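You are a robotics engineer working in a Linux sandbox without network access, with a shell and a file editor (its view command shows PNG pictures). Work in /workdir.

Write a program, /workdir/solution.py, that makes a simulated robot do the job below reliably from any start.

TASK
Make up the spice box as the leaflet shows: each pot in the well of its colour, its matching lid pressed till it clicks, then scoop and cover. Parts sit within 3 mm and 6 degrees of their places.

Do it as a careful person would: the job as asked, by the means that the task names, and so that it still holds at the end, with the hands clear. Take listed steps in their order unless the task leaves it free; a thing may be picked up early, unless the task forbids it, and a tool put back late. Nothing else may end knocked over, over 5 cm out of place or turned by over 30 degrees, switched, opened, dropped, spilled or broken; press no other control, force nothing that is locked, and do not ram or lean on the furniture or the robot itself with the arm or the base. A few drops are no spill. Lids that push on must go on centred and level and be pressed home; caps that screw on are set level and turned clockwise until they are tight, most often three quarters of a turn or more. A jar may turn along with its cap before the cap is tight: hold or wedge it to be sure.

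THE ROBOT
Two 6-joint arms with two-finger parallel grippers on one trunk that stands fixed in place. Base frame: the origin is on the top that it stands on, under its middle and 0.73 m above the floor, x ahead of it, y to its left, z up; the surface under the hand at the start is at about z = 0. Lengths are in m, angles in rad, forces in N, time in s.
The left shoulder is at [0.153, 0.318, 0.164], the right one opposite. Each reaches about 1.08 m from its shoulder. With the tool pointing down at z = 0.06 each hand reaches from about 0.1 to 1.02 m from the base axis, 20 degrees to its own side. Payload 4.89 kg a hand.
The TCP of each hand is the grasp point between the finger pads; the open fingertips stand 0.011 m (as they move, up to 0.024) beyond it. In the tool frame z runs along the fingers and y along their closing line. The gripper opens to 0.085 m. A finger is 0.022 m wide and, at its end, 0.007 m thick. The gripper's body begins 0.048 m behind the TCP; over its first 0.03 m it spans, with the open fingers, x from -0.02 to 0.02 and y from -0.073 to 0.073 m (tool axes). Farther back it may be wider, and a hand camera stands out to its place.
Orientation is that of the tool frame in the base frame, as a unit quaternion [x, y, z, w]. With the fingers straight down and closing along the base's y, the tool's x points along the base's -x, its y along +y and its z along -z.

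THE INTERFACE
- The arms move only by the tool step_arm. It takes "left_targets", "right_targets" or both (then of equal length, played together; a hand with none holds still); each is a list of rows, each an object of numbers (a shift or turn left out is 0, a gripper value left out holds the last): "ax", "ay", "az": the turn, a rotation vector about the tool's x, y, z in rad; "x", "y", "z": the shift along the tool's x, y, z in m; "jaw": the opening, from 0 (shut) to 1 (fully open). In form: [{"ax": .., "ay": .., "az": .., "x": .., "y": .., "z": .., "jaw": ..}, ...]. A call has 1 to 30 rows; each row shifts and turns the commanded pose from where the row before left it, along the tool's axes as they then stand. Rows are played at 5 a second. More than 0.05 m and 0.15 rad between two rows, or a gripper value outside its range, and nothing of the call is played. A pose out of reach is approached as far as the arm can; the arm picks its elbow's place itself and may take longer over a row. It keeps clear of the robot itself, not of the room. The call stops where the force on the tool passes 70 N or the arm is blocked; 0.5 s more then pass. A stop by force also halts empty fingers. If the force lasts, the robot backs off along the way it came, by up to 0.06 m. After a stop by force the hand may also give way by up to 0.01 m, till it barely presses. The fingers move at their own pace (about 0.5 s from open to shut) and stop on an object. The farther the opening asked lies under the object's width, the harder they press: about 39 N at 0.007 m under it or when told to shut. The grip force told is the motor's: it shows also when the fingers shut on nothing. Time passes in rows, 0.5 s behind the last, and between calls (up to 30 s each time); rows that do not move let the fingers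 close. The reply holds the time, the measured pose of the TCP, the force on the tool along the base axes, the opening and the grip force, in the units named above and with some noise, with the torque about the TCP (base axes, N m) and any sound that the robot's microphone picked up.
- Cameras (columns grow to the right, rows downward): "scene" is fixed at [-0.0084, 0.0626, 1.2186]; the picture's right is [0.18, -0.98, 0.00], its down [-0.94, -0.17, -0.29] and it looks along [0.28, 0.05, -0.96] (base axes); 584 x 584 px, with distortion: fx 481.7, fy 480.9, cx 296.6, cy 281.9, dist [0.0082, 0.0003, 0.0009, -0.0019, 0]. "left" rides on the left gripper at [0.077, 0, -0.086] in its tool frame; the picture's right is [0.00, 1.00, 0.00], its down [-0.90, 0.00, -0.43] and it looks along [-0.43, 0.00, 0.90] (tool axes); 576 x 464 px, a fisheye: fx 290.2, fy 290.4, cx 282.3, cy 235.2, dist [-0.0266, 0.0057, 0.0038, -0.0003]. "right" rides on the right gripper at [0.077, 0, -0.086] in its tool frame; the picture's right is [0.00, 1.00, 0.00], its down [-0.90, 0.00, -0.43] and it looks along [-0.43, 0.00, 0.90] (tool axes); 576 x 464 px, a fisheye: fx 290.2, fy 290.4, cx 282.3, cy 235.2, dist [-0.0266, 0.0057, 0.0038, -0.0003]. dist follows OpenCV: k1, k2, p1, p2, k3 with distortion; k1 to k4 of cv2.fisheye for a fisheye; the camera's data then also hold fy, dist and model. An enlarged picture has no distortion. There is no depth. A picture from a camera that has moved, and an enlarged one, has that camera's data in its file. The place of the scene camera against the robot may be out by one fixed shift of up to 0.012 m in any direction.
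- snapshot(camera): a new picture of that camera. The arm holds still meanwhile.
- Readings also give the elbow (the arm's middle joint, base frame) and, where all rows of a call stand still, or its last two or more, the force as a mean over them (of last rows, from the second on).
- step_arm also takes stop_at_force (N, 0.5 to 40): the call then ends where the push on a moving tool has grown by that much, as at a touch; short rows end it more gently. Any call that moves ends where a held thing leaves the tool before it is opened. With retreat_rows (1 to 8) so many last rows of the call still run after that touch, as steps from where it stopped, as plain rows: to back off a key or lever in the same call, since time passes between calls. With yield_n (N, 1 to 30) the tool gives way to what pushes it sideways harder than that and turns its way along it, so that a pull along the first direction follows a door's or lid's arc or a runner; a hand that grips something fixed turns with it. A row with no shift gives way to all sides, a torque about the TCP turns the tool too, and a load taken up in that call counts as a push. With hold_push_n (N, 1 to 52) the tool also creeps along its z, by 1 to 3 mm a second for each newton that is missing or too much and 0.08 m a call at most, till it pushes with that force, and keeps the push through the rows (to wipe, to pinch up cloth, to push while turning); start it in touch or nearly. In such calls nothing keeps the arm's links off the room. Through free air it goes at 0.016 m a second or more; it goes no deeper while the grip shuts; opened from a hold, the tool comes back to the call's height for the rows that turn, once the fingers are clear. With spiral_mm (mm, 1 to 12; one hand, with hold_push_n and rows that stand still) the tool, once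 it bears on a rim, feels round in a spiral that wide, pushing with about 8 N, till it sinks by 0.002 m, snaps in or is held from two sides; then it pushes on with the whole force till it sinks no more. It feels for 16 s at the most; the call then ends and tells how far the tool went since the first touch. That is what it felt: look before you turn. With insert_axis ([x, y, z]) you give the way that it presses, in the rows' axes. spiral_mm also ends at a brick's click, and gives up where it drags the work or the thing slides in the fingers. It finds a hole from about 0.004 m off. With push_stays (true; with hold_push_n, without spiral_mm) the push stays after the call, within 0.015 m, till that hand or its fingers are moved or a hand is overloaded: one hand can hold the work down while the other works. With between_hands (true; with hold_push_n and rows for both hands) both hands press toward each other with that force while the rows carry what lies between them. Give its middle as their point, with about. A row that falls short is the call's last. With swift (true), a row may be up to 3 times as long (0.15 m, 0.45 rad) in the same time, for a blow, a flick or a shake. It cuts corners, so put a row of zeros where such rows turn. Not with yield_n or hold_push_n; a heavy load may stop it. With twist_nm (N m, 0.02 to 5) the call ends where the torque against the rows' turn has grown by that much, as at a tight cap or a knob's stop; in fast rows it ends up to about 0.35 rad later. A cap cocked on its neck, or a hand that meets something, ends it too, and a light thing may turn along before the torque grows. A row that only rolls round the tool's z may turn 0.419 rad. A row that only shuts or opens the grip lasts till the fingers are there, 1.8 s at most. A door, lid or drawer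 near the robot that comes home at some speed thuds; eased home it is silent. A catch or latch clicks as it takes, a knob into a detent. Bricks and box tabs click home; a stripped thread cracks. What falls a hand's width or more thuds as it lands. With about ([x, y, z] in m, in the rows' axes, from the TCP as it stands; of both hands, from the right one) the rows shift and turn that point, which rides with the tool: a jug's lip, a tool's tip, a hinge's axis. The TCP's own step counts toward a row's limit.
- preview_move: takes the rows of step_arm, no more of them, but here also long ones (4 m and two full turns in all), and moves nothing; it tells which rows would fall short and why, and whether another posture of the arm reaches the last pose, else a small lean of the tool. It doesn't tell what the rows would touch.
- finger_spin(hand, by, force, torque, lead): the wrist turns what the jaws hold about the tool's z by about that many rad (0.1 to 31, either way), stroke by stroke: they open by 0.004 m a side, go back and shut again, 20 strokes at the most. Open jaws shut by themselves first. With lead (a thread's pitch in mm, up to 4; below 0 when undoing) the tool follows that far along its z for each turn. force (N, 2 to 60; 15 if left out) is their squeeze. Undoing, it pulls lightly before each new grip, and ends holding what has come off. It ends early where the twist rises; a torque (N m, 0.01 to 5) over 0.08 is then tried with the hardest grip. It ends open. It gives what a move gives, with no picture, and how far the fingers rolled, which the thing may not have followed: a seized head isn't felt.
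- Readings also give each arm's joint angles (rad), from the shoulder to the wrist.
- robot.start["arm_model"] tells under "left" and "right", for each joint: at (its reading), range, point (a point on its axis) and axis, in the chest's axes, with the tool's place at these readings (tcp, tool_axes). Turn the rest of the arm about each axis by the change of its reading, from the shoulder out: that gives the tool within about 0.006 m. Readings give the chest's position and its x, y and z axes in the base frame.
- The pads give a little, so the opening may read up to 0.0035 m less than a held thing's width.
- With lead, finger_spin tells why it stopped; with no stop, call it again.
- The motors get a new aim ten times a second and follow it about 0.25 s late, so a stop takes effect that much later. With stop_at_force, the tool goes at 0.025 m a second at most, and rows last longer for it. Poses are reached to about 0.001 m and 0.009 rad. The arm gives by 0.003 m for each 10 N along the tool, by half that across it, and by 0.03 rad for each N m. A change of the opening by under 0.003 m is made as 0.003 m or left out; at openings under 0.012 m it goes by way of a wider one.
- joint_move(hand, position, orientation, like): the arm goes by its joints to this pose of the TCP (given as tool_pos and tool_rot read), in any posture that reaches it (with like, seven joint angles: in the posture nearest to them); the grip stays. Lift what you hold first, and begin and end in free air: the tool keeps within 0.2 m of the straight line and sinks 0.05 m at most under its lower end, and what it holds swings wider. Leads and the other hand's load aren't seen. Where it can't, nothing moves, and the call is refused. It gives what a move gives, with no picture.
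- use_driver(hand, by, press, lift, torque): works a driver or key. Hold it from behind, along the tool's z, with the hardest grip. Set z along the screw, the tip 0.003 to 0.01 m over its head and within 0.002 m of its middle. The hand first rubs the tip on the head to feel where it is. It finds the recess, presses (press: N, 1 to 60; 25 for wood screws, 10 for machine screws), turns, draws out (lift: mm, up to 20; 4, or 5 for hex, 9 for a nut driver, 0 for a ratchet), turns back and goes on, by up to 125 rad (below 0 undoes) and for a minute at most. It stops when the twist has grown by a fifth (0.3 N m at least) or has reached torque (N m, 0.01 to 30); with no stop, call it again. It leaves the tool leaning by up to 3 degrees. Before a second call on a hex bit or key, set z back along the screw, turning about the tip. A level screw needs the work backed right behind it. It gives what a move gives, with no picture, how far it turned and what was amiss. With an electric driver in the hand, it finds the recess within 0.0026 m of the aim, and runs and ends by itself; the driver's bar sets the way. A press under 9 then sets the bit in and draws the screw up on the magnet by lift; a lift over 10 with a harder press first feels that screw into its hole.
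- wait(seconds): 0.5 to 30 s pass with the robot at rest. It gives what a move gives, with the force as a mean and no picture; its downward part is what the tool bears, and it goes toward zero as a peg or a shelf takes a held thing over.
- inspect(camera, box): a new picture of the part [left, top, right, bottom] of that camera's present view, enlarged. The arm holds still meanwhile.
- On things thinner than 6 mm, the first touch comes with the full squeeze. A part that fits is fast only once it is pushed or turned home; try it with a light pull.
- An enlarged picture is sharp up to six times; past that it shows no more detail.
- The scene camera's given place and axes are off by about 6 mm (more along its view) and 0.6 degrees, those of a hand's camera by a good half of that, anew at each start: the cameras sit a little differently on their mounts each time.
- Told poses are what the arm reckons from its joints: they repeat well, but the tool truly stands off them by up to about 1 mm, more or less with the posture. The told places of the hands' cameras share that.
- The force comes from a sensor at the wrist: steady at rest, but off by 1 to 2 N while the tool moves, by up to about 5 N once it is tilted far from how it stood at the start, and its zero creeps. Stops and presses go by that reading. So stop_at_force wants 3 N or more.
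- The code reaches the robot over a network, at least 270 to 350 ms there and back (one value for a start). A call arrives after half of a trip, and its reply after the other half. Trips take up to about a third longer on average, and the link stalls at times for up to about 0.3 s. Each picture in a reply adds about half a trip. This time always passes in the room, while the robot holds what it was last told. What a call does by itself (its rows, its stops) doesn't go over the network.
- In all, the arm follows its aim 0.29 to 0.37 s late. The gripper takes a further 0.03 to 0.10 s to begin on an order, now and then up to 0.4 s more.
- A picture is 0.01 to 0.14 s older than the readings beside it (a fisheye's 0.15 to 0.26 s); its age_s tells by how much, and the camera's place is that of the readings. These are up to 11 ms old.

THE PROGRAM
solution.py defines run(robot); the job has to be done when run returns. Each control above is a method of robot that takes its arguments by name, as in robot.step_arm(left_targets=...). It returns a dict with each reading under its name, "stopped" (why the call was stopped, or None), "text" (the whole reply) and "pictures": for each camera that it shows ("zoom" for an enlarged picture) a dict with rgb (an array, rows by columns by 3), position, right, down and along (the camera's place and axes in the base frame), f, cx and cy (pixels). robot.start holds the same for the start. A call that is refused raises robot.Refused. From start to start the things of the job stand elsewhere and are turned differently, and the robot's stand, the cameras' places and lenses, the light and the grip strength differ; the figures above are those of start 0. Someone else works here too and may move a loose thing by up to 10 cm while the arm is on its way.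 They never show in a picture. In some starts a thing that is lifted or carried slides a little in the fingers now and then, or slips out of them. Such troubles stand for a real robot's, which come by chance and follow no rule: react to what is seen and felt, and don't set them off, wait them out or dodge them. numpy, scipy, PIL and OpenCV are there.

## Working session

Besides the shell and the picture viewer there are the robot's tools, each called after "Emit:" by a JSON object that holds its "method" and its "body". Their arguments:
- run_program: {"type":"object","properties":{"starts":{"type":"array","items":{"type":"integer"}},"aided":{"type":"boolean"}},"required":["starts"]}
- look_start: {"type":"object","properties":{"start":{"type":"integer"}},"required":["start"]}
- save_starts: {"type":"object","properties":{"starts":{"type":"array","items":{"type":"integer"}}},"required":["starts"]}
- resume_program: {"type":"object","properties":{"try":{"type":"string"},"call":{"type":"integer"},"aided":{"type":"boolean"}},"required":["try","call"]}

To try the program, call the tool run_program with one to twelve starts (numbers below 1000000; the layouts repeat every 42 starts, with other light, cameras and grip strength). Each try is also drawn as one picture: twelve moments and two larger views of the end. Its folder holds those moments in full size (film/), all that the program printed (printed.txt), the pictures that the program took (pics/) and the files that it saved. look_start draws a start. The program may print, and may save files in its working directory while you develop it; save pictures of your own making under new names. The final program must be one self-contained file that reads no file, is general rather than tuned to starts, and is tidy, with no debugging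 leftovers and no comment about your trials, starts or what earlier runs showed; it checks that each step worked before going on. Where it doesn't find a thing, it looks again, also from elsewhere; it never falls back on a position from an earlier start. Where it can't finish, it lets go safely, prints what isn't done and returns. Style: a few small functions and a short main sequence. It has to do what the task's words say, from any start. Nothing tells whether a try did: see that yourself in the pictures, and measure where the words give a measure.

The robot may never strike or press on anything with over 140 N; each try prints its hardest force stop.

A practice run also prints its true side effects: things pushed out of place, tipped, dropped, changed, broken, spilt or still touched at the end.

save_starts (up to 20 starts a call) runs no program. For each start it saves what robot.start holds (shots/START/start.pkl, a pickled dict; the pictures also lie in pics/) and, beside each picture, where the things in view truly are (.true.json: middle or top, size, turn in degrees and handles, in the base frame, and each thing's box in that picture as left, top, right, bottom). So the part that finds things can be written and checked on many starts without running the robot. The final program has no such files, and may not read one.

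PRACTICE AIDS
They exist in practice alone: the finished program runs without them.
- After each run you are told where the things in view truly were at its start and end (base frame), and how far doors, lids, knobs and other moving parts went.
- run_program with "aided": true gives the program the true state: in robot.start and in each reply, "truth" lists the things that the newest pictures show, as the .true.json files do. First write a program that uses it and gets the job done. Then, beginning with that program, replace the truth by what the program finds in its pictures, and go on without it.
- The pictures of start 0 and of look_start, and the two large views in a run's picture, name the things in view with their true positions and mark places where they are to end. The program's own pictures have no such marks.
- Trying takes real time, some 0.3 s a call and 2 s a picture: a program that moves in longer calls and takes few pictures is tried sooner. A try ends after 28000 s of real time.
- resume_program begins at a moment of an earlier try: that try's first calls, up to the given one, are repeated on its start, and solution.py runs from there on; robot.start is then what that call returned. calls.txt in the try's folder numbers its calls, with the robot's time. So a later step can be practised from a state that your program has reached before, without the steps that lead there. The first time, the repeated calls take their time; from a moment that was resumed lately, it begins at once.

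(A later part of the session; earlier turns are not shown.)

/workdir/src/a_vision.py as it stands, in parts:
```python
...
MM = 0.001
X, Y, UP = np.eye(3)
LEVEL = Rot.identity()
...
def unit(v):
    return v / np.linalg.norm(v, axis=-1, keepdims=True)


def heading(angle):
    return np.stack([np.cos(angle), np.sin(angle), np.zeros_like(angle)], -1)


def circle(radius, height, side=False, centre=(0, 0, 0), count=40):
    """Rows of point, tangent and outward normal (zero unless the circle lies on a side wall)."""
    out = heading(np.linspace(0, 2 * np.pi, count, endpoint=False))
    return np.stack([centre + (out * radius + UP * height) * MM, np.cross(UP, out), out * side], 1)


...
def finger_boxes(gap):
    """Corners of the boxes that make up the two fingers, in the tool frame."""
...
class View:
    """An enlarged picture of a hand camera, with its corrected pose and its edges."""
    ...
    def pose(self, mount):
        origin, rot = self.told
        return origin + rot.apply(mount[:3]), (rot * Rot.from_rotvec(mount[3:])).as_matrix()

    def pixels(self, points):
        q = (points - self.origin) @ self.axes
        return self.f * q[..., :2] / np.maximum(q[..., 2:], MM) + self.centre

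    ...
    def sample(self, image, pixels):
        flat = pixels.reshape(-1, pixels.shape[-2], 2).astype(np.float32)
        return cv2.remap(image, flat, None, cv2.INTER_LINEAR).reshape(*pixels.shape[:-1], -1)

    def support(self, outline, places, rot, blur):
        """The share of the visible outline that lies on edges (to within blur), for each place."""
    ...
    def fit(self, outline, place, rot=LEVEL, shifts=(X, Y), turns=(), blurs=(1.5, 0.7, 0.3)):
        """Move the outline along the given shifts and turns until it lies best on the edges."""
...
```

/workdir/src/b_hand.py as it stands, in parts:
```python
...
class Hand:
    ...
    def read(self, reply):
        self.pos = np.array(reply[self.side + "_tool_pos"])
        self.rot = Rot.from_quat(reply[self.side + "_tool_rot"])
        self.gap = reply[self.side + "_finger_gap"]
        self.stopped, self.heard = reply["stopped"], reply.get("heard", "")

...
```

```bash
cd /workdir; cat src/debug.py; cat src/x_survey.py; cat t1.py; cat tab.py; cat mont.py; nproc; free -g
```

```text
# ---- practice harness ----
import pickle as _pk, traceback as _tb
_LOG = []
_look = Hand.look
class _Rb:
    def __init__(s, r): s.r = r; s.start = r.start; s.truth = None; s.time = 0; s.n = 0
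    def __getattr__(s, name):
        def call(**kw):
            out = getattr(s.r, name)(**kw); s.n += 1
            if out.get('pictures'): s.truth = out.get('truth')
            s.time = out.get('time', s.time)
            if out.get('heard'): print(f'    [{s.n}] heard', out['heard'])
            if out.get('stopped') and 'as much as was asked' not in out['stopped']: print(f'    [{s.n}] stopped', out['stopped'][:150])
            return out
        return call
def _look2(self, place, radius):
    v = _look(self, place, radius)
    pic = dict(rgb=cv2.imencode('.png', v.rgb)[1], f=v.f, cx=v.centre[0], cy=v.centre[1], position=v.told[0])
    pic.update(zip(('right', 'down', 'along'), v.told[1].as_matrix().T))
    _LOG.append(dict(name=_tb.extract_stack()[-2].name, side=self.side, pos=self.pos, rot=self.rot.as_quat(), gap=self.gap, mount=self.mount.copy(),
                     pic=pic, truth=self.robot.truth, place=np.array(place), held=str(self.held), call=self.robot.n))
    return v
Hand.look = _look2
_run = run
def run(robot):
    try: _run(_Rb(robot))
    finally: _pk.dump(_LOG, open('log.pkl', 'wb'))

def run(robot):
    L, R = Hand(robot,'left'), Hand(robot,'right')
    b=np.array([t['centre'] for t in robot.start['truth'] if t['name']=='spice box base'][0])+[0,0,0.013]
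    R.move(np.array([0.36,-0.33,0.3]),tool(0),OPEN); R.look(np.array([0.31,-0.35,0.02]),0.25)
    L.move(np.array([0.38,0.24,0.28]),tool(0),OPEN); L.look(np.array([0.33,0.23,0.02]),0.25)
    for h,s,home in ((R,1,[0.36,-0.45,0.25]),(L,-1,[0.38,0.4,0.25])):
        if h is R: L.move(np.array([0.38,0.4,0.28]))
        for yaw,lean,d in ((0,0,0.36),(-45,0,0.2),(45,25,0.2),(135,0,0.2)):
            rot=tool(np.radians(s*yaw),np.radians(lean)); h.move(h.facing(b,d,rot),rot); h.look(b,0.11 if d<0.3 else 0.25)
        h.move(np.array([0.36,-0.15*s,0.25]),tool(s*0.7)); h.move(np.array(home),tool(0))
    c=np.array([t['centre'] for t in robot.start['truth'] if t['name']=='spice box cover'][0])+[0,0,0.03]
    for yaw,lean,d in ((0,0,0.25),(90,-25,0.27)):
        rot=tool(np.radians(yaw),np.radians(lean)); R.move(R.facing(c,d,rot),rot); R.look(c,0.12); R.look(c,0.03)
import pickle,sys,time
exec(open('src/a_vision.py').read())
from PIL import Image
m=pickle.load(open('cal0.pkl','rb'))['zoom'][0]
def mk(l,gap,m=m):
    R=Rot.from_quat(l['rot']); return View(l['pic'],m,l['pos']+finger_boxes(gap)@R.as_matrix().T)
def draw(v,ol=None,p=None,r=LEVEL):
    im=v.rgb.copy(); im[v.open==0]=im[v.open==0]//2+np.array([0,0,70],np.uint8)
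    w=np.linalg.norm(v.edges,axis=2)[...,None]; im=(im*(1-w)+w*np.array([255,0,255])).astype(np.uint8)
    if ol is not None:
        for u in v.pixels(p+r.apply(ol[:,0])): cv2.circle(im,(int(round(u[0])),int(round(u[1]))),2,(0,255,255),-1)
    return im
if __name__=='__main__':
    L=pickle.load(open('runs/006_start0/log.pkl','rb'))
    t=time.time()
    o=[draw(mk(L[i],g)) for i,g in ((0,.068),(3,.052),(6,.0176),(10,.022),(11,.022))]+[draw(mk(L[12],.055,np.zeros(6)))]
    print(time.time()-t)
    Image.fromarray(np.vstack([np.hstack(o[:3]),np.hstack(o[3:])])).save('v/a.png')
import json,glob,pickle,sys,os
def truth(s):
    T={}
    for f in glob.glob(f'shots/{s}/pics/*.true.json'):
        for t in json.load(open(f))['things']: T[t['name']]=t
    return T
if __name__=='__main__':
  for s in sorted(int(x) for x in os.listdir('shots')):
    T=truth(s); st=pickle.load(open(f'shots/{s}/start.pkl','rb'))
    print(s,'L',st['left_tool_pos'],st['left_tool_rot'],'R',st['right_tool_pos'],st['right_tool_rot'],'cam',st['pictures']['scene']['position'], st['pictures']['right']['rgb'].shape, st['pictures']['right']['f'], st['pictures']['right']['model'])
    print('   ',' | '.join(f"{n.replace('spice ','').replace('box ','')} {t['centre'][0]:.3f},{t['centre'][1]:.3f}"+(f",{t['centre'][2]:.3f} y{t['yaw']:.0f}" if 'spice' in n else '') for n,t in sorted(T.items())))
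import sys
from PIL import Image, ImageDraw
out, cols, *fs = sys.argv[1:]
cols=int(cols); ims=[Image.open(f).convert('RGB') for f in fs]
w=max(i.width for i in ims); h=max(i.height for i in ims)
W=Image.new('RGB',(w*cols,h*((len(ims)+cols-1)//cols)))
for k,i in enumerate(ims):
    ImageDraw.Draw(i).text((3,3),fs[k].split('/')[-1],fill=(255,255,0))
    W.paste(i,(w*(k%cols),h*(k//cols)))
W.save(out)
2
               total        used        free      shared  buff/cache   available
Mem:               3           0           3           0           0           3
Swap:              0           0           0
```

```bash
cd /workdir; cat > lg.py <<'EOF'
import pickle,sys,time,glob
from PIL import Image
def load(path):
    L=pickle.load(open(path+'/log.pkl','rb'))
    for l in L:
        l['pic']['rgb']=cv2.imdecode(l['pic']['rgb'],1)
    return L
def mk(l,m=None):
    R=Rot.from_quat(l['rot']); return View(l['pic'],l['mount'] if m is None else m,l['pos']+finger_boxes(l['gap'])@R.as_matrix().T)
def draw(v,items=(),edges=False):
    im=v.rgb.copy(); im[v.open==0]=im[v.open==0]//2+np.array([0,0,70],np.uint8)
    if edges:
        w=np.linalg.norm(v.edges,axis=2)[...,None]; im=(im*(1-w)+w*np.array([255,0,255])).astype(np.uint8)
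    for ol,p,*r in items:
        r=r[0] if r else LEVEL
        for u in v.pixels(p+r.apply(ol[:,0])): cv2.circle(im,(int(round(u[0])),int(round(u[1]))),1,(0,255,255),-1)
    return im
def mont(ims,cols,path='v/a.png',scale=1):
    h=max(i.shape[0] for i in ims); w=max(i.shape[1] for i in ims)
    W=np.zeros((h*((len(ims)+cols-1)//cols),w*cols,3),np.uint8)
    for k,i in enumerate(ims): W[h*(k//cols):h*(k//cols)+i.shape[0],w*(k%cols):w*(k%cols)+i.shape[1]]=i
    if scale!=1: W=cv2.resize(W,None,fx=scale,fy=scale,interpolation=cv2.INTER_AREA)
    Image.fromarray(W).save(path)
def tr(l): return {t['name']:t for t in l['truth']}
EOF
cat > t4.py <<'EOF'
exec(open('src/a_vision.py').read()); exec(open('lg.py').read())
L=load('runs/010_start3')
print([l['pic']['rgb'].shape for l in L]); print(L[0]['truth'][0]); print([t['name'] for t in L[0]['truth']])
mont([draw(mk(l)) for l in L[:6]+L[10:12]],4,scale=0.8)
EOF
python t4.py
```

```text
[(576, 576, 3), (576, 576, 3), (576, 576, 3), (576, 576, 3), (576, 576, 3), (576, 576, 3), (576, 576, 3), (576, 576, 3), (576, 576, 3), (576, 576, 3), (576, 576, 3), (576, 576, 3), (576, 576, 3), (576, 576, 3)]
{'name': 'spice box base', 'centre': [0.366, -0.11, 0.013], 'size': [0.214, 0.214, 0.026], 'yaw': -85.0, 'tilt': 0, 'foot_top_z': [0.0, 0.026]}
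['spice box base', 'chilli pot', 'turmeric pot', 'mint pot', 'salt pot', 'cumin pot', 'pepper pot', 'spice scoop', 'spice box cover', 'chilli lid', 'turmeric lid', 'mint lid', 'salt lid', 'cumin lid', 'pepper lid', 'spice cover tray']
```

View /workdir/v/a.png

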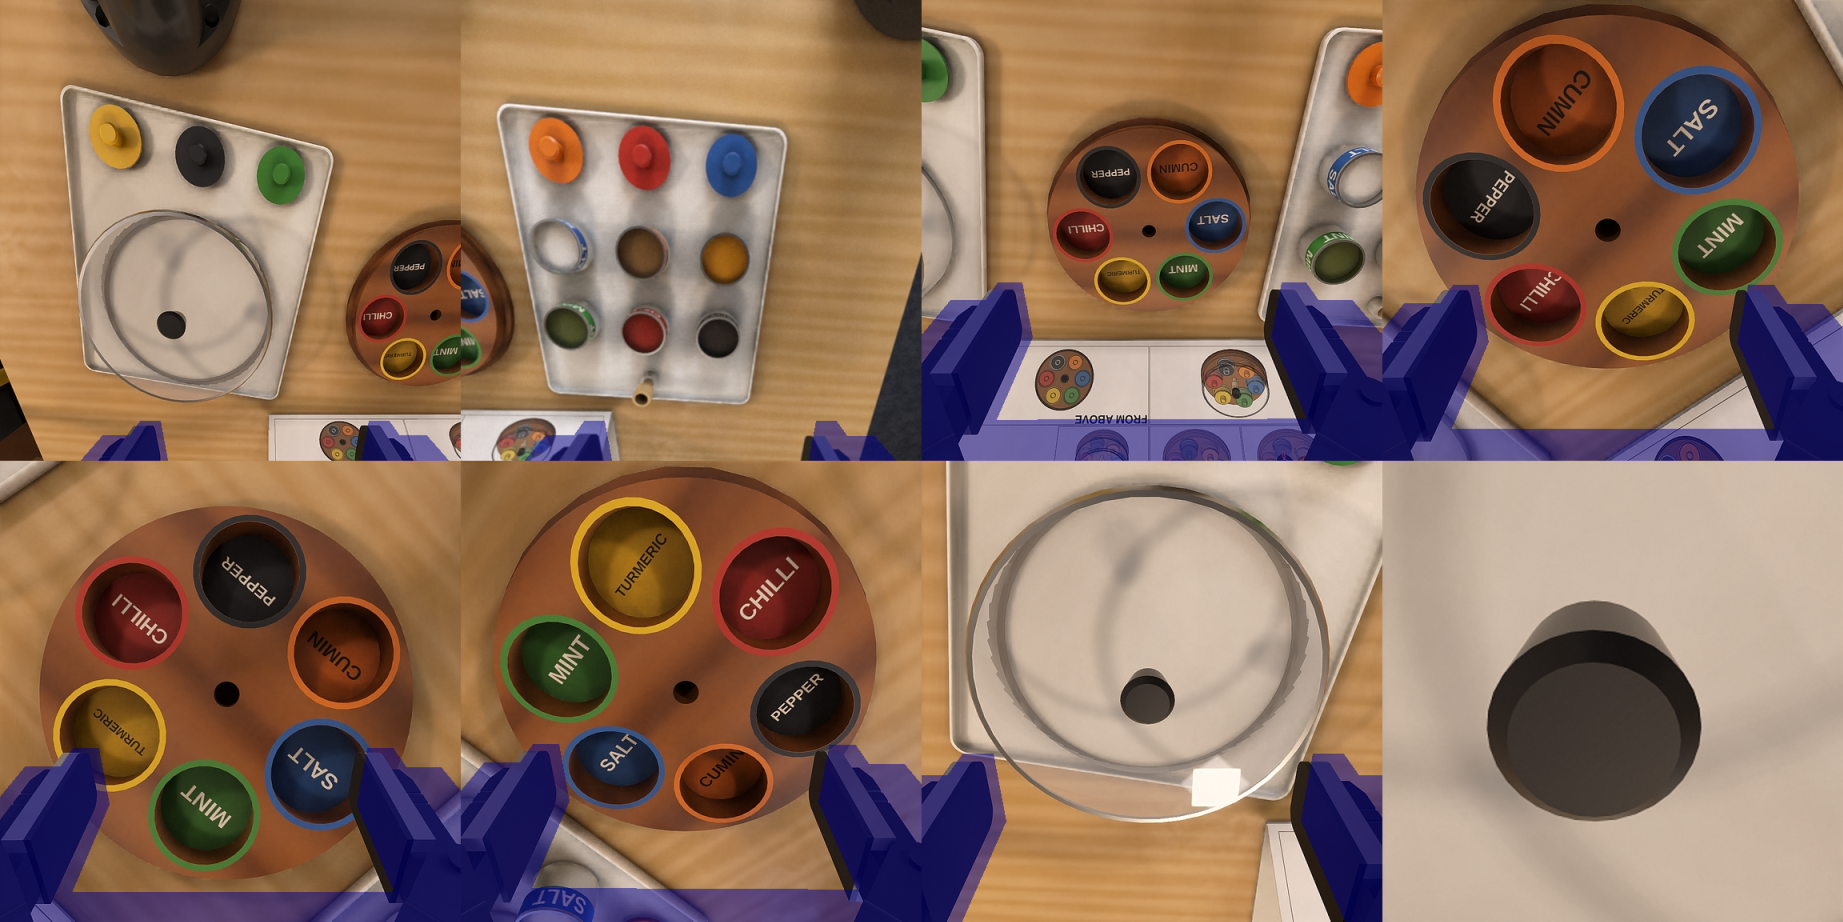

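```bash
cd /workdir; cat > t5.py <<'EOF'
exec(open('src/a_vision.py').read()); exec(open('lg.py').read())
from scipy.ndimage import maximum_filter
DECK=0.026
WELLS=0.0669*heading(np.radians(60.0*np.arange(6)))
RING=np.vstack([circle(26.7,26),circle(30.4,26)])
DISC=np.vstack([circle(100.8,26,count=120),circle(6.7,26,count=12)])
BASE=np.vstack([DISC]+[RING+[w,[0,0,0],[0,0,0]] for w in WELLS])
def scan(view,outline,middle,reach,step=0.003,count=8):
    ticks=np.arange(-reach,reach+1e-6,step)
    grid=middle+ticks[:,None,None]*X+ticks[None,:,None]*Y
    shares=view.support(outline,grid.reshape(-1,3),LEVEL,0.7*step).reshape(grid.shape[:2])
    peaks=shares==maximum_filter(shares,7)
    return grid[peaks][np.argsort(-shares[peaks])[:count]]
def spin(a): return Rot.from_rotvec(UP*a)
def find_base(view,mid):
    c=scan(view,DISC,mid,0.2,0.004,5)
    yaws=np.radians(np.arange(0,60,3))
    sh=np.array([view.support(BASE,c,spin(a),0.003) for a in yaws])
    i,j=np.unravel_index(sh.argmax(),sh.shape)
    return j,view.fit(BASE,c[j],spin(yaws[i]),shifts=(X,Y,unit(view.origin-c[j])),turns=(15*UP,),blurs=(3,1.5,0.7))
def sightings(view,place,rot):
    place,rot,s=view.fit(BASE,place,rot,shifts=(X,Y,unit(view.origin-place)),turns=(15*UP,10*X,10*Y),blurs=(4,2,1,0.5))
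    out=[]
    for w in WELLS:
        p,_,sc=view.fit(RING,place+rot.apply(w),rot,blurs=(0.7,0.3))
        if sc>0.6: out.append((view,w+UP*DECK,p+rot.apply(UP*DECK)))
    return out,s
def calibrate(S,place,yaw):
    rays=[unit((p-v.origin)@v.axes) for v,w,p in S]
    def res(x):
        out=[]
        for (v,w,p),ray in zip(S,rays):
            o,ax=v.pose(x[:6]); q=(np.r_[x[6:8],0]+spin(x[8]).apply(w)-o)@ax
            out.append(q-ray*(q@ray))
        return np.r_[np.ravel(out)/(0.2*MM),x[:3]/0.01,x[3:6]/0.02]
    r=least_squares(res,np.r_[np.zeros(6),place[:2],yaw],loss='soft_l1',x_scale=1e-3)
    return r.x,np.sqrt((r.fun[:-6]**2).sum()/len(S))*0.2
if __name__=='__main__':
  CAL={}
  for s in range(12):
    L=load(f'runs/010_start{s}'); T=tr(L[2])['spice box base']
    for side,i0 in (('right',2),('left',6)):
        t=time.time()
        v=mk(L[i0]); j,(p,r,sc)=find_base(v,np.array([0.36,-0.03,0]))
        t1=time.time()-t
        p=p-(v.origin-p)*p[2]/(v.origin-p)[2]
        S=[];ss=[]
        for i in range(i0,i0+4):
            o,q=sightings(mk(L[i]),p,r); S+=o; ss.append(q)
        x,rms=calibrate(S,p,r.as_rotvec()[2]); CAL[s,side]=x
        print(s,side,j,f'{sc:.2f}',np.round(ss,2),len(S),f'rms {rms:.2f}','mount',(x[:3]*1e3).round(1),np.degrees(x[3:6]).round(2),'base',((x[6:8]-T['centre'][:2])*1e3).round(2),f"{(np.degrees(x[8])-T['yaw']+30)%60-30:.2f} t {t1:.1f} {time.time()-t:.1f}")
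  pickle.dump(CAL,open('cal010.pkl','wb'))
EOF
python t5.py
```

```text
0 right 0 0.89 [0.89 0.9  0.93 0.92] 24 rms 0.19 mount [-0.5 -1.8  5.7] [0.25 0.1  0.13] base [ 0.3  -0.28] 0.30 t 0.5 1.6
0 left 0 0.86 [0.87 0.88 0.9  0.9 ] 24 rms 0.07 mount [-1.9  3.9  5.8] [-0.11 -0.09 -0.3 ] base [-0.31 -0.96] 0.20 t 0.4 1.6
1 right 0 0.89 [0.89 0.9  0.93 0.92] 24 rms 0.10 mount [ 0.  -0.   0.4] [-0.11  0.11 -0.47] base [-0.5  -0.15] -0.22 t 0.4 1.4
1 left 0 0.88 [0.88 0.9  0.91 0.9 ] 24 rms 0.14 mount [ 3.1 -2.5  3.1] [-0.33  0.01  0.03] base [-0.06 -0.22] -0.41 t 0.4 1.5
2 right 0 0.85 [0.85 0.87 0.89 0.92] 24 rms 0.17 mount [ 0.9 -0.5  1.7] [0.06 0.05 0.12] base [ 0.72 -0.68] 0.02 t 0.4 1.5
2 left 0 0.85 [0.85 0.91 0.91 0.91] 24 rms 0.08 mount [-0.5  1.6  2. ] [ 0.28 -0.22 -0.14] base [ 0.12 -0.75] -0.21 t 0.5 1.6
3 right 0 0.89 [0.89 0.91 0.92 0.92] 24 rms 0.11 mount [ 3.7 -0.   0.4] [-0.22  0.09  0.35] base [0.   0.76] -0.79 t 0.4 1.5
3 left 0 0.82 [0.82 0.88 0.91 0.9 ] 24 rms 0.16 mount [ 3.2 -4.6 -1.2] [-0.19  0.1  -0.39] base [-0.22 -0.37] -0.55 t 0.4 1.5
4 right 0 0.87 [0.87 0.91 0.91 0.92] 24 rms 0.16 mount [2.8 2.4 3.1] [ 0.19  0.26 -0.27] base [0.08 0.51] -0.11 t 0.4 1.4
4 left 0 0.83 [0.83 0.89 0.9  0.9 ] 24 rms 0.12 mount [-4.8 -3.  -0.3] [-0.17  0.21 -0.38] base [ 0.58 -0.02] 0.08 t 0.4 1.6
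5 right 0 0.89 [0.9  0.9  0.93 0.94] 24 rms 0.34 mount [ 0.9 -1.5  3.9] [ 0.46 -0.12  0.21] base [0.18 0.56] -0.17 t 0.4 1.6
5 left 0 0.91 [0.92 0.91 0.93 0.92] 24 rms 0.16 mount [-0.9 -0.7  3.1] [-0.09 -0.53 -0.  ] base [0.62 0.84] -0.31 t 0.4 1.5
6 right 0 0.85 [0.85 0.91 0.92 0.94] 24 rms 0.20 mount [0.1 2.8 2.1] [ 0.02  0.2  -0.26] base [0.22 0.08] 0.26 t 0.4 1.5
6 left 0 0.88 [0.88 0.89 0.92 0.91] 24 rms 0.10 mount [2.7 0.8 1.5] [-0.09  0.06 -0.2 ] base [-0.69  0.24] 0.26 t 0.3 1.5
7 right 0 0.85 [0.85 0.9  0.92 0.93] 24 rms 0.18 mount [ 0.4 -4.  -2.1] [0.14 0.1  0.14] base [ 0.1 -0.5] -0.45 t 0.4 1.5
7 left 0 0.83 [0.83 0.89 0.92 0.9 ] 24 rms 0.09 mount [-0.3 -2.1  1.9] [-0.06  0.2  -0.03] base [-0.01 -0.67] -0.09 t 0.4 1.4
8 right 0 0.90 [0.9  0.91 0.92 0.92] 24 rms 0.14 mount [ 1.2 -0.3  7. ] [-0.09 -0.14 -0.39] base [-0.22 -0.04] 0.04 t 0.4 1.6
8 left 0 0.87 [0.89 0.9  0.91 0.91] 24 rms 0.13 mount [-2.6  4.8  0.5] [ 0.59 -0.21 -0.18] base [ 0.12 -0.58] -0.14 t 0.3 1.3
9 right 0 0.77 [0.77 0.86 0.9  0.9 ] 24 rms 0.26 mount [-0.7  1.4  4.1] [-0.    0.21 -0.09] base [ 0.29 -0.2 ] -0.27 t 0.3 1.3
9 left 0 0.84 [0.85 0.87 0.93 0.91] 24 rms 0.12 mount [ 0.5  0.3 -1.5] [-0.22  0.07 -0.28] base [0.55 0.25] 0.27 t 0.3 1.3
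10 right 0 0.86 [0.86 0.9  0.91 0.92] 24 rms 0.22 mount [ 1.3  2.9 -1.7] [-0.16  0.09  0.  ] base [-0.25 -0.  ] -0.43 t 0.3 1.3
10 left 0 0.81 [0.81 0.88 0.92 0.91] 24 rms 0.17 mount [ 2.3 -0.5  2.1] [ 0.17  0.05 -0.08] base [ 0.18 -0.33] -0.54 t 0.3 1.3
11 right 0 0.80 [0.81 0.89 0.9  0.91] 24 rms 0.33 mount [1.9 0.4 4.9] [ 0.02 -0.04 -0.24] base [ 1.32 -0.71] 0.30 t 0.3 1.3
11 left 0 0.82 [0.83 0.86 0.89 0.87] 24 rms 0.17 mount [ 3.9  3.3 -5.6] [-0.52  0.26 -0.36] base [-0.04 -0.82] 0.21 t 0.4 1.5
```

```bash
cd /workdir; cat > t6.py <<'EOF'
exec(open('src/a_vision.py').read()); exec(open('lg.py').read())
CAL=pickle.load(open('cal010.pkl','rb'))
L=load('runs/010_start3'); m=CAL[3,'right'][:6]
V=[mk(l,m) for l in L[10:14]]
c=np.array(tr(L[10])['spice box cover']['centre']); print(tr(L[10])['spice box cover']); c[2]=0.004
mont([draw(v,edges=True) for v in V],2)
def opt(vs,r,z,side=False,c=c,free=True):
    f=lambda x,b:-sum(v.support(circle(x[0],x[1],side,count=120),c+(np.r_[x[2:],0]*MM if free else 0),LEVEL,b*MM)[0] for v in vs)
    x=np.array([r,z,0,0.])
    for b in (0.8,0.4,0.15):
        o=minimize(f,x,args=(b,),method='Nelder-Mead',options=dict(initial_simplex=x+b*np.eye(5,4),xatol=0.01,fatol=1e-4)); x=o.x
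    return x.round(2),round(-o.fun/len(vs),2)
for r,z in ((12,91),(15,88)): print(opt([V[1],V[3]],r,z))
for r,z,s in ((11,71,True),(15,82,True),(15,85,True)): print(opt([V[1],V[3]],r,z,s,free=False))
for r,z in ((107,71),(107,68),(104,68),(107,0),(104,0),(101,0),(107,65)): print(opt([V[0],V[2]],r,z))
EOF
python t6.py
```

```text
{'name': 'spice box cover', 'centre': [0.362, -0.425, 0.05], 'size': [0.215, 0.215, 0.091], 'yaw': -101.0, 'tilt': 0, 'foot_top_z': [0.004, 0.095]}
(array([11.91, 92.06,  0.1 ,  0.55]), np.float64(0.84))
(array([14.89, 88.03,  0.09,  0.54]), np.float64(0.77))
(array([10.77, 68.39,  1.04,  2.01]), np.float64(0.59))
(array([14.91, 88.44, -1.35,  0.36]), np.float64(0.57))
(array([14.91, 88.44, -1.69,  0.49]), np.float64(0.57))
(array([104.57,  68.18,   0.12,   0.42]), np.float64(0.81))
(array([102.25,  69.63,   1.2 ,   0.14]), np.float64(0.64))
(array([104.57,  68.18,   0.13,   0.42]), np.float64(0.81))
(array([ 1.0597e+02, -2.4500e+00, -1.0000e-01,  1.0300e+00]), np.float64(0.47))
(array([105.95,  -2.4 ,  -0.16,   0.97]), np.float64(0.47))
(array([102.66,   1.51,   1.12,   0.81]), np.float64(0.55))
(array([104.57,  68.16,   0.14,   0.42]), np.float64(0.81))
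```

View /workdir/v/a.png

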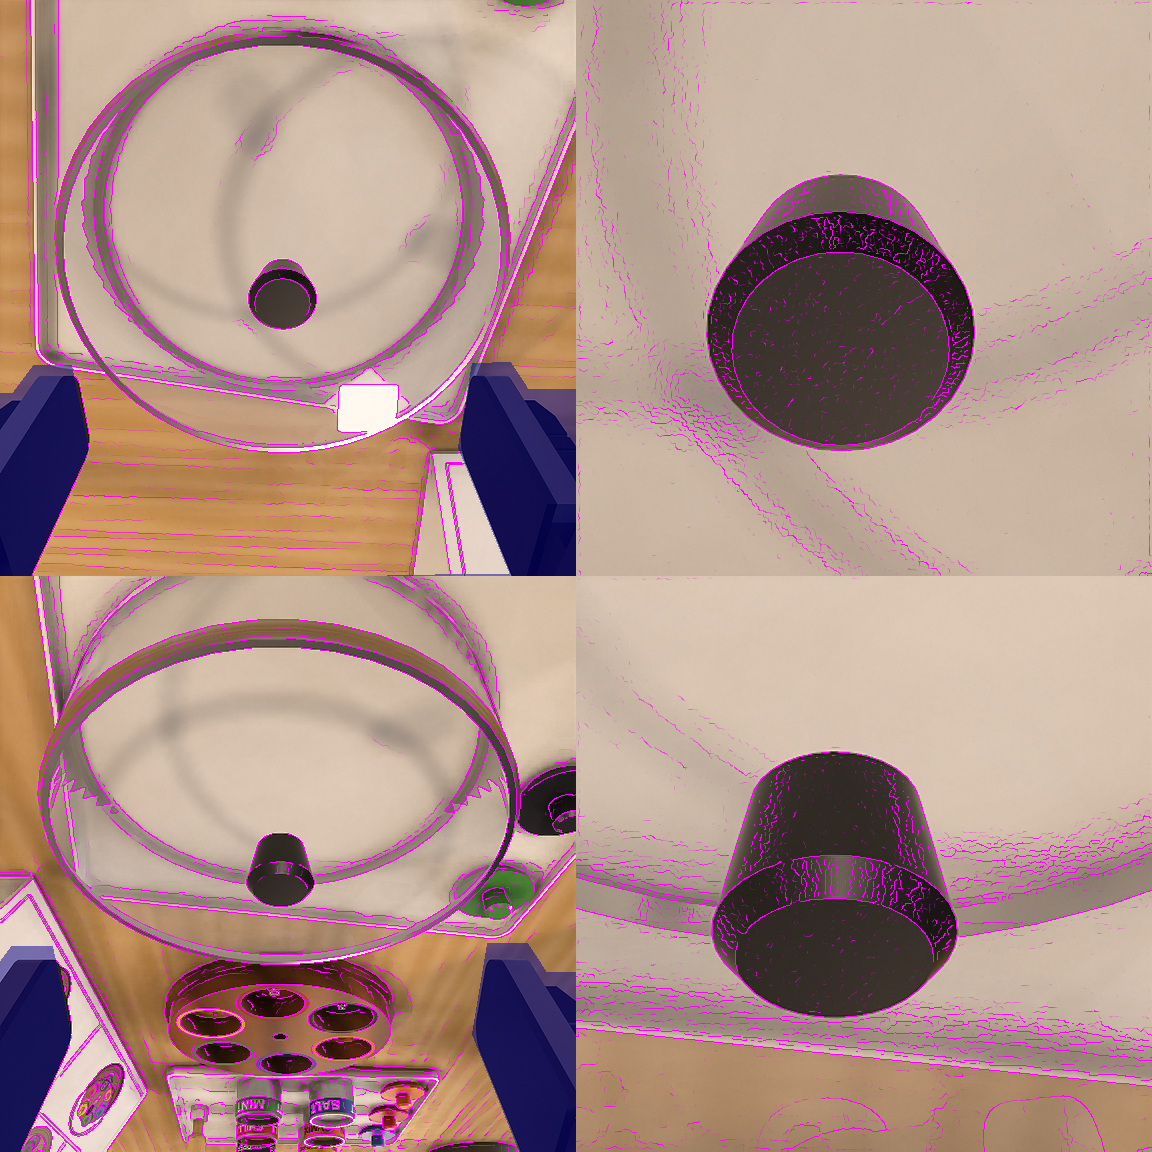

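```bash
cd /workdir; cat > t6.py <<'EOF'
exec(open('src/a_vision.py').read()); exec(open('lg.py').read())
CAL=pickle.load(open('cal010.pkl','rb'))
def opt(vs,r,z,side,c,free=True):
    f=lambda x,b:-sum(v.support(circle(x[0],x[1],side,count=120),c+(np.r_[x[2:],0]*MM if free else 0),LEVEL,b*MM)[0] for v in vs)
    x=np.array([r,z,0,0.])
    for b in (0.6,0.3,0.15):
        o=minimize(f,x,args=(b,),method='Nelder-Mead',options=dict(initial_simplex=x+b*np.eye(5,4),xatol=0.01,fatol=1e-4)); x=o.x
    return np.r_[x,-o.fun/len(vs)]
A=[];P=0
rs=np.arange(98,111,0.5); zs=np.arange(-2,76,1.)
for s in range(12):
    L=load(f'runs/010_start{s}'); m=CAL[s,'right'][:6]
    V=[mk(l,m) for l in L[10:14]]
    c=np.array(tr(L[10])['spice box cover']['centre']); c[2]=0.004
    a=opt([V[1],V[3]],12,91.5,False,c); c=c+np.r_[a[2:4],0]*MM
    b=opt([V[1],V[3]],15,87.5,False,c); d=opt([V[1],V[3]],11,68,True,c,False)
    e=opt([V[0],V[2]],104.5,68,False,c,False)
    A.append(np.r_[a[:2],b[:2],d[:2],e[:2],a[4],b[4],d[4],e[4]])
    dz=(a[1]-91)*MM
    P=P+np.array([[sum(v.support(circle(r,z,count=120),c+UP*dz,LEVEL,0.3*MM)[0] for v in (V[0],V[2]))/24 for r in rs] for z in zs])
A=np.array(A); print(np.median(A,0).round(2)); print(A.std(0).round(2))
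from scipy.ndimage import maximum_filter
for i,j in zip(*np.nonzero((P==maximum_filter(P,3))&(P>0.3))): print(rs[j],zs[i],P[i,j].round(2))
EOF
python t6.py
```

```text
[ 11.94  91.32  14.9   87.32  10.97  67.45 104.68  67.54   0.78   0.73
   0.81   0.8 ]
[0.01 0.29 0.02 0.33 0.06 0.28 0.08 0.27 0.1  0.08 0.11 0.06]
104.5 -2.0 0.42
102.0 3.0 0.5
106.5 7.0 0.51
107.0 59.0 0.52
102.0 62.0 0.31
106.5 65.0 0.6
101.5 67.0 0.76
104.5 67.0 0.7
```

```bash
cd /workdir; cat > t7.py <<'EOF'
exec(open('t5.py').read().split("if __name__")[0])
CAL=pickle.load(open('cal010.pkl','rb'))
POT=np.vstack([circle(25.9,40),circle(23.8,40),circle(26.1,22.2,True),circle(25.6,0.3,True)])
LID=np.vstack([circle(25.9,9.2),circle(9,22.4,count=20),circle(7,24.3,count=20),circle(25.8,5.9,True)])
SCOOP=np.vstack([circle(11,59.8),circle(7.9,59.8),circle(11,37.5,True)])
COVER=np.vstack([circle(12,91),circle(15,87.3),circle(104.5,67.5)])
K={'pot':(POT,0.004),'lid':(LID,0.004),'scoop':(SCOOP,0.004),'cover':(COVER,0.004)}
for s in range(12):
    L=load(f'runs/010_start{s}')
    if s==0: print([(t['name'],t['foot_top_z']) for t in L[1]['truth']])
    for i,side,mid,kinds in ((0,'right',[0.31,-0.35,0],('lid','cover')),(1,'left',[0.33,0.23,0],('lid','pot','scoop'))):
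        v=mk(L[i],CAL[s,side][:6]); T=tr(L[i]); line=f'{s} {side}'
        for k in kinds:
            t=time.time(); ol,z=K[k]
            tt={n:np.array(x['centre']) for n,x in T.items() if n.endswith(k)}
            c=scan(v,ol,np.array(mid)+UP*z,0.24,0.003,10)
            good=[];bad=[]
            for p in c:
                p,_,sc=v.fit(ol,p,blurs=(1.5,0.7))
                d=min(np.linalg.norm((p-q)[:2]) for q in tt.values())
                (good if d<0.005 else bad).append((round(sc,2),round(d*1e3,1)))
            line+=f" | {k} n{len(good)} min {min([g[0] for g in good],default=0):.2f} err {max([g[1] for g in good],default=0)} bad {max(bad)[0]:.2f}@{max(bad)[1]:.0f}"
        print(line, f'{time.time()-t:.1f}')
EOF
python t7.py
```

```text
[('spice box base', [0.0, 0.026]), ('chilli pot', [0.004, 0.044]), ('turmeric pot', [0.004, 0.044]), ('mint pot', [0.004, 0.044]), ('salt pot', [0.004, 0.044]), ('cumin pot', [0.004, 0.044]), ('pepper pot', [0.004, 0.044]), ('spice scoop', [0.004, 0.064]), ('spice box cover', [0.004, 0.095]), ('chilli lid', [0.004, 0.028]), ('turmeric lid', [0.004, 0.028]), ('mint lid', [0.004, 0.028]), ('salt lid', [0.004, 0.028]), ('cumin lid', [0.004, 0.028]), ('pepper lid', [0.004, 0.028]), ('spice pot tray', [0.0, 0.02])]
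0 right | lid n3 min 0.79 err 0.9 bad 0.36@196 | cover n1 min 0.57 err 0.5 bad 0.33@200 0.6
0 left | lid n3 min 0.74 err 0.7 bad 0.56@179 | pot n6 min 0.47 err 1.4 bad 0.45@150 | scoop n1 min 0.49 err 0.6 bad 0.38@236 0.6
1 right | lid n3 min 0.72 err 0.6 bad 0.30@213 | cover n1 min 0.66 err 0.4 bad 0.38@207 0.7
1 left | lid n3 min 0.68 err 2.1 bad 0.58@181 | pot n6 min 0.50 err 1.2 bad 0.45@132 | scoop n1 min 0.65 err 0.4 bad 0.40@236 0.6
2 right | lid n3 min 0.65 err 2.0 bad 0.39@251 | cover n1 min 0.55 err 1.0 bad 0.34@193 0.6
2 left | lid n3 min 0.78 err 0.9 bad 0.56@180 | pot n6 min 0.52 err 3.0 bad 0.42@159 | scoop n1 min 0.57 err 0.6 bad 0.43@201 0.6
3 right | lid n3 min 0.68 err 3.1 bad 0.42@276 | cover n1 min 0.77 err 1.2 bad 0.33@249 0.7
3 left | lid n3 min 0.70 err 1.0 bad 0.57@182 | pot n6 min 0.43 err 0.8 bad 0.40@80 | scoop n1 min 0.55 err 0.6 bad 0.40@151 0.7
4 right | lid n3 min 0.68 err 0.7 bad 0.44@250 | cover n1 min 0.64 err 0.4 bad 0.35@210 0.7
4 left | lid n3 min 0.75 err 1.7 bad 0.55@182 | pot n6 min 0.53 err 0.9 bad 0.44@183 | scoop n1 min 0.56 err 0.8 bad 0.49@168 0.8
5 right | lid n3 min 0.75 err 0.5 bad 0.35@174 | cover n1 min 0.67 err 0.8 bad 0.36@193 0.7
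5 left | lid n3 min 0.70 err 3.0 bad 0.61@180 | pot n6 min 0.51 err 2.9 bad 0.50@177 | scoop n1 min 0.67 err 1.6 bad 0.56@171 0.7
6 right | lid n3 min 0.64 err 1.3 bad 0.42@274 | cover n1 min 0.59 err 1.0 bad 0.33@208 0.7
6 left | lid n3 min 0.76 err 0.6 bad 0.58@178 | pot n6 min 0.49 err 1.1 bad 0.39@78 | scoop n1 min 0.59 err 0.3 bad 0.38@236 0.7
7 right | lid n3 min 0.69 err 0.6 bad 0.62@396 | cover n1 min 0.54 err 0.5 bad 0.35@219 0.7
7 left | lid n3 min 0.75 err 1.7 bad 0.57@179 | pot n6 min 0.46 err 1.0 bad 0.47@148 | scoop n1 min 0.52 err 0.1 bad 0.48@169 0.6
8 right | lid n3 min 0.77 err 0.6 bad 0.35@184 | cover n1 min 0.58 err 0.1 bad 0.31@202 0.6
8 left | lid n3 min 0.75 err 1.6 bad 0.57@179 | pot n6 min 0.51 err 1.4 bad 0.45@144 | scoop n1 min 0.52 err 1.3 bad 0.40@248 0.5
9 right | lid n3 min 0.69 err 2.0 bad 0.43@219 | cover n1 min 0.49 err 1.2 bad 0.30@221 0.6
9 left | lid n3 min 0.77 err 1.1 bad 0.57@87 | pot n6 min 0.51 err 1.2 bad 0.45@78 | scoop n1 min 0.57 err 1.2 bad 0.49@194 0.5
10 right | lid n3 min 0.68 err 0.7 bad 0.42@278 | cover n1 min 0.63 err 0.2 bad 0.31@205 0.6
10 left | lid n3 min 0.77 err 1.3 bad 0.57@181 | pot n6 min 0.49 err 0.7 bad 0.44@125 | scoop n1 min 0.52 err 0.5 bad 0.38@275 0.6
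11 right | lid n3 min 0.67 err 2.3 bad 0.29@231 | cover n1 min 0.49 err 1.8 bad 0.28@239 0.7
11 left | lid n3 min 0.80 err 2.1 bad 0.57@181 | pot n6 min 0.46 err 1.8 bad 0.45@149 | scoop n1 min 0.58 err 1.0 bad 0.38@189 0.7
```

```bash
cd /workdir; cat > t8.py <<'EOF'
exec(open('t7.py').read().split("for s in range")[0])
N=("salt","cumin","pepper","chilli","turmeric","mint")
def col(v,pts): return np.median(v.sample(v.rgb,v.pixels(pts)).reshape(-1,3),0)
PATCH={'pot':np.vstack([circle(r,32.6) for r in (4,8,12)])[:,0],'lid':np.vstack([circle(r,9.2) for r in (16,19,22)])[:,0]}
D={}
for s in range(12):
    L=load(f'runs/010_start{s}')
    for side,i0,it in (('right',2,0),('left',6,1)):
        x=CAL[s,side]; T=tr(L[i0])['spice box base']; yaw=np.radians(T['yaw']+180)
        for i in range(i0,i0+4):
            v=mk(L[i],x[:6])
            D[s,side,'ring',i-i0]={n:col(v,np.r_[x[6:8],0]+0.0669*heading(np.array(yaw+np.radians(60*k)))+circle(28.5,26)[:,0]) for k,n in enumerate(N)}
        v=mk(L[it],x[:6]); T=tr(L[it])
        for k in PATCH:
            D[s,side,k]={n:col(v,np.r_[T[f'{n} {k}']['centre'][:2],0.004]+PATCH[k]) for n in N if f'{n} {k}' in T and (T[f'{n} {k}']['centre'][1]>0)==(side=='left')}
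pickle.dump(D,open('col.pkl','wb'))
f=lambda d:' '.join(('%3d,%3d,%3d'%tuple(d[n]) if n in d else ' '*11)+' |' for n in N)
for s in (0,1,2,5,9,11):
    for side in ('left','right'):
        print(s,side[0],'ring ',f(D[s,side,'ring',1]))
        print(s,side[0],'lid  ',f(D[s,side,'lid']))
    print(s,'l','pot  ',f(D[s,'left','pot']))
EOF
python t8.py
```

```text
0 l ring   45, 68,108 | 172, 86, 30 |  35, 33, 31 | 133, 41, 32 | 175,133, 29 |  59, 99, 42 |
0 l lid    38, 60,100 | 182, 86, 26 |             | 140, 39, 30 |             |             |
0 r ring   48, 77,127 | 175, 91, 33 |  41, 40, 39 | 142, 49, 41 | 185,147, 35 |  65,113, 53 |
0 r lid               |             |  28, 27, 27 |             | 160,122, 32 |  48, 90, 38 |
0 l pot   170,158,142 |  77, 53, 28 |  40, 33, 29 |  99, 30, 22 | 145, 91, 20 |  59, 61, 31 |
1 l ring   45, 66,106 | 171, 85, 27 |  38, 34, 33 | 140, 45, 37 | 183,141, 38 |  64,100, 46 |
1 l lid    28, 50, 85 | 158, 71, 19 |             | 122, 29, 21 |             |             |
1 r ring   62, 90,138 | 203,104, 37 |  54, 49, 47 | 173, 60, 48 | 217,170, 44 |  84,130, 63 |
1 r lid               |             |  28, 26, 25 |             | 184,135, 29 |  52, 96, 37 |
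1 l pot   160,149,136 |  72, 48, 25 |  35, 28, 24 |  94, 27, 19 | 133, 81, 16 |  55, 56, 28 |
2 l ring   56, 88,147 | 201,102, 36 |  39, 38, 38 | 147, 45, 36 | 198,153, 33 |  70,124, 55 |
2 l lid    25, 42, 77 | 208,107, 33 |             | 156, 45, 36 |             |             |
2 r ring   51, 82,131 | 181, 90, 29 |  34, 31, 29 | 138, 40, 30 | 186,140, 27 |  66,114, 48 |
2 r lid               |             |  25, 23, 22 |             | 124, 86,  9 |  55,101, 39 |
2 l pot   152,145,135 |  53, 36, 19 |  31, 27, 24 |  74, 23, 16 | 113, 70, 15 |  50, 53, 27 |
5 l ring   71,107,166 | 233,130, 49 |  59, 56, 55 | 204, 75, 63 | 239,200, 62 |  93,148, 75 |
5 l lid    44, 76,127 | 206,108, 36 |             | 166, 47, 36 |             |             |
5 r ring   78,112,170 | 237,129, 50 |  69, 64, 62 | 208, 77, 63 | 249,204, 60 | 106,159, 82 |
5 r lid               |             |  44, 41, 39 |             | 240,187, 50 |  73,131, 53 |
5 l pot   213,208,195 | 110, 78, 45 |  55, 47, 41 | 136, 46, 36 | 185,123, 30 |  81, 87, 47 |
9 l ring   50, 80,130 | 186, 95, 33 |  39, 37, 36 | 139, 44, 35 | 193,151, 34 |  65,114, 50 |
9 l lid    43, 70,115 | 204,103, 28 |             | 153, 45, 35 |             |             |
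9 r ring   50, 74,113 | 173, 81, 25 |  36, 31, 29 | 135, 38, 28 | 184,133, 28 |  66,104, 43 |
9 r lid               |             |  30, 26, 24 |             | 126, 88, 18 |  57, 96, 38 |
9 l pot   167,163,151 |  63, 44, 24 |  31, 27, 23 |  79, 25, 18 | 116, 74, 16 |  54, 58, 30 |
11 l ring   59, 90,140 | 209,112, 40 |  45, 42, 40 | 162, 49, 37 | 206,163, 32 |  76,126, 54 |
11 l lid    44, 69,112 | 209,105, 28 |             | 171, 48, 36 |             |             |
11 r ring   60, 92,140 | 206,108, 34 |  42, 36, 33 | 158, 46, 32 | 204,158, 31 |  79,127, 54 |
11 r lid               |             |  37, 33, 30 |             | 140, 98, 13 |  69,116, 47 |
11 l pot   167,157,142 |  70, 47, 25 |  41, 35, 30 |  96, 29, 22 | 133, 84, 18 |  61, 62, 31 |
```

```bash
cd /workdir; cat > t9.py <<'EOF'
import pickle,numpy as np
D=pickle.load(open('col.pkl','rb'))
N=("salt","cumin","pepper","chilli","turmeric","mint")
for w in (0.2,0.35,0.5):
  def ft(c):
    l=np.log(np.array(c,float)+10); return l-(1-w)*l.mean()
  for kinds in (('ring','lid'),('pot',)):
    S={n:[d[n] for k,d in D.items() if k[2] in kinds and n in d] for n in N}
    R={n:np.exp(np.log(np.array(S[n],float)).mean(0)).round() for n in N}
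    if w==0.35: print({n:tuple(map(int,R[n])) for n in N})
    print(w,kinds,end=' ')
    for n in N:
        d=np.array([[np.linalg.norm(ft(c)-ft(R[m])) for m in N] for c in S[n]]); own=d[:,N.index(n)].copy(); d[:,N.index(n)]=9
        print(f'{n} {own.max():.2f}/{(d.min(1)-own).min():.2f}',end='  ')
    print()
EOF
python t9.py
```

```text
0.2 ('ring', 'lid') salt 0.24/0.20  cumin 0.37/0.01  pepper 0.19/0.34  chilli 0.25/0.22  turmeric 0.40/-0.00  mint 0.20/0.29  
0.2 ('pot',) salt 0.11/0.38  cumin 0.16/0.13  pepper 0.16/0.19  chilli 0.14/0.34  turmeric 0.19/0.42  mint 0.12/0.11  
{'salt': (57, 84, 131), 'cumin': (195, 101, 38), 'pepper': (44, 40, 38), 'chilli': (155, 50, 39), 'turmeric': (196, 151, 36), 'mint': (72, 118, 53)}
0.35 ('ring', 'lid') salt 0.37/0.30  cumin 0.37/0.02  pepper 0.30/0.25  chilli 0.29/0.22  turmeric 0.50/-0.01  mint 0.25/0.37  
{'salt': (179, 170, 155), 'cumin': (74, 51, 27), 'pepper': (38, 32, 28), 'chilli': (96, 30, 22), 'turmeric': (136, 86, 18), 'mint': (62, 65, 33)}
0.35 ('pot',) salt 0.19/0.58  cumin 0.26/0.08  pepper 0.27/0.10  chilli 0.23/0.26  turmeric 0.30/0.40  mint 0.21/0.12  
0.5 ('ring', 'lid') salt 0.51/0.23  cumin 0.38/0.03  pepper 0.43/0.17  chilli 0.37/0.14  turmeric 0.63/-0.01  mint 0.33/0.33  
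0.5 ('pot',) salt 0.27/0.75  cumin 0.37/0.03  pepper 0.38/-0.01  chilli 0.32/0.19  turmeric 0.41/0.34  mint 0.29/0.12  
```

```bash
cd /workdir; cat > t9.py <<'EOF'
import pickle,numpy as np
D=pickle.load(open('col.pkl','rb'))
N=("salt","cumin","pepper","chilli","turmeric","mint")
import sys
def ft(c,w,wb):
    c=np.array(c,float); return np.array([np.log(c[0]/c[1]), wb*c[2]/(c[0]+c[1]), w*np.log(c.sum())])
for w,wb in ((0.2,1),(0.2,2),(0.3,2),(0.15,1.5)):
  for kinds in (('ring','lid'),('pot',)):
    S={n:[d[n] for k,d in D.items() if k[2] in kinds and n in d] for n in N}
    R={n:np.exp(np.log(np.array(S[n],float)).mean(0)).round() for n in N}
    print(w,wb,kinds[0],end=' ')
    for n in N:
        d=np.array([[np.linalg.norm(ft(c,w,wb)-ft(R[m],w,wb)) for m in N] for c in S[n]]); own=d[:,N.index(n)].copy(); d[:,N.index(n)]=9
        print(f'{n} {own.max():.2f}/{(d.min(1)-own).min():.2f}',end='  ')
    print()
EOF
python t9.py
```

```text
0.2 1 ring salt 0.31/0.09  cumin 0.15/0.14  pepper 0.19/0.16  chilli 0.32/0.08  turmeric 0.16/0.16  mint 0.26/0.16  
0.2 1 pot salt 0.07/0.24  cumin 0.10/0.08  pepper 0.11/0.11  chilli 0.14/0.53  turmeric 0.10/0.09  mint 0.08/0.16  
0.2 2 ring salt 0.48/0.17  cumin 0.19/0.14  pepper 0.26/0.28  chilli 0.33/0.12  turmeric 0.19/0.16  mint 0.26/0.29  
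0.2 2 pot salt 0.11/0.24  cumin 0.12/0.17  pepper 0.15/0.11  chilli 0.15/0.55  turmeric 0.11/0.18  mint 0.10/0.24  
0.3 2 ring salt 0.50/0.19  cumin 0.19/0.14  pepper 0.26/0.35  chilli 0.34/0.10  turmeric 0.23/0.14  mint 0.26/0.31  
0.3 2 pot salt 0.11/0.37  cumin 0.16/0.18  pepper 0.18/0.16  chilli 0.17/0.53  turmeric 0.16/0.20  mint 0.13/0.24  
0.15 1.5 ring salt 0.38/0.12  cumin 0.16/0.14  pepper 0.22/0.19  chilli 0.32/0.10  turmeric 0.16/0.17  mint 0.26/0.21  
0.15 1.5 pot salt 0.09/0.17  cumin 0.09/0.11  pepper 0.12/0.10  chilli 0.13/0.55  turmeric 0.09/0.13  mint 0.09/0.21  
```

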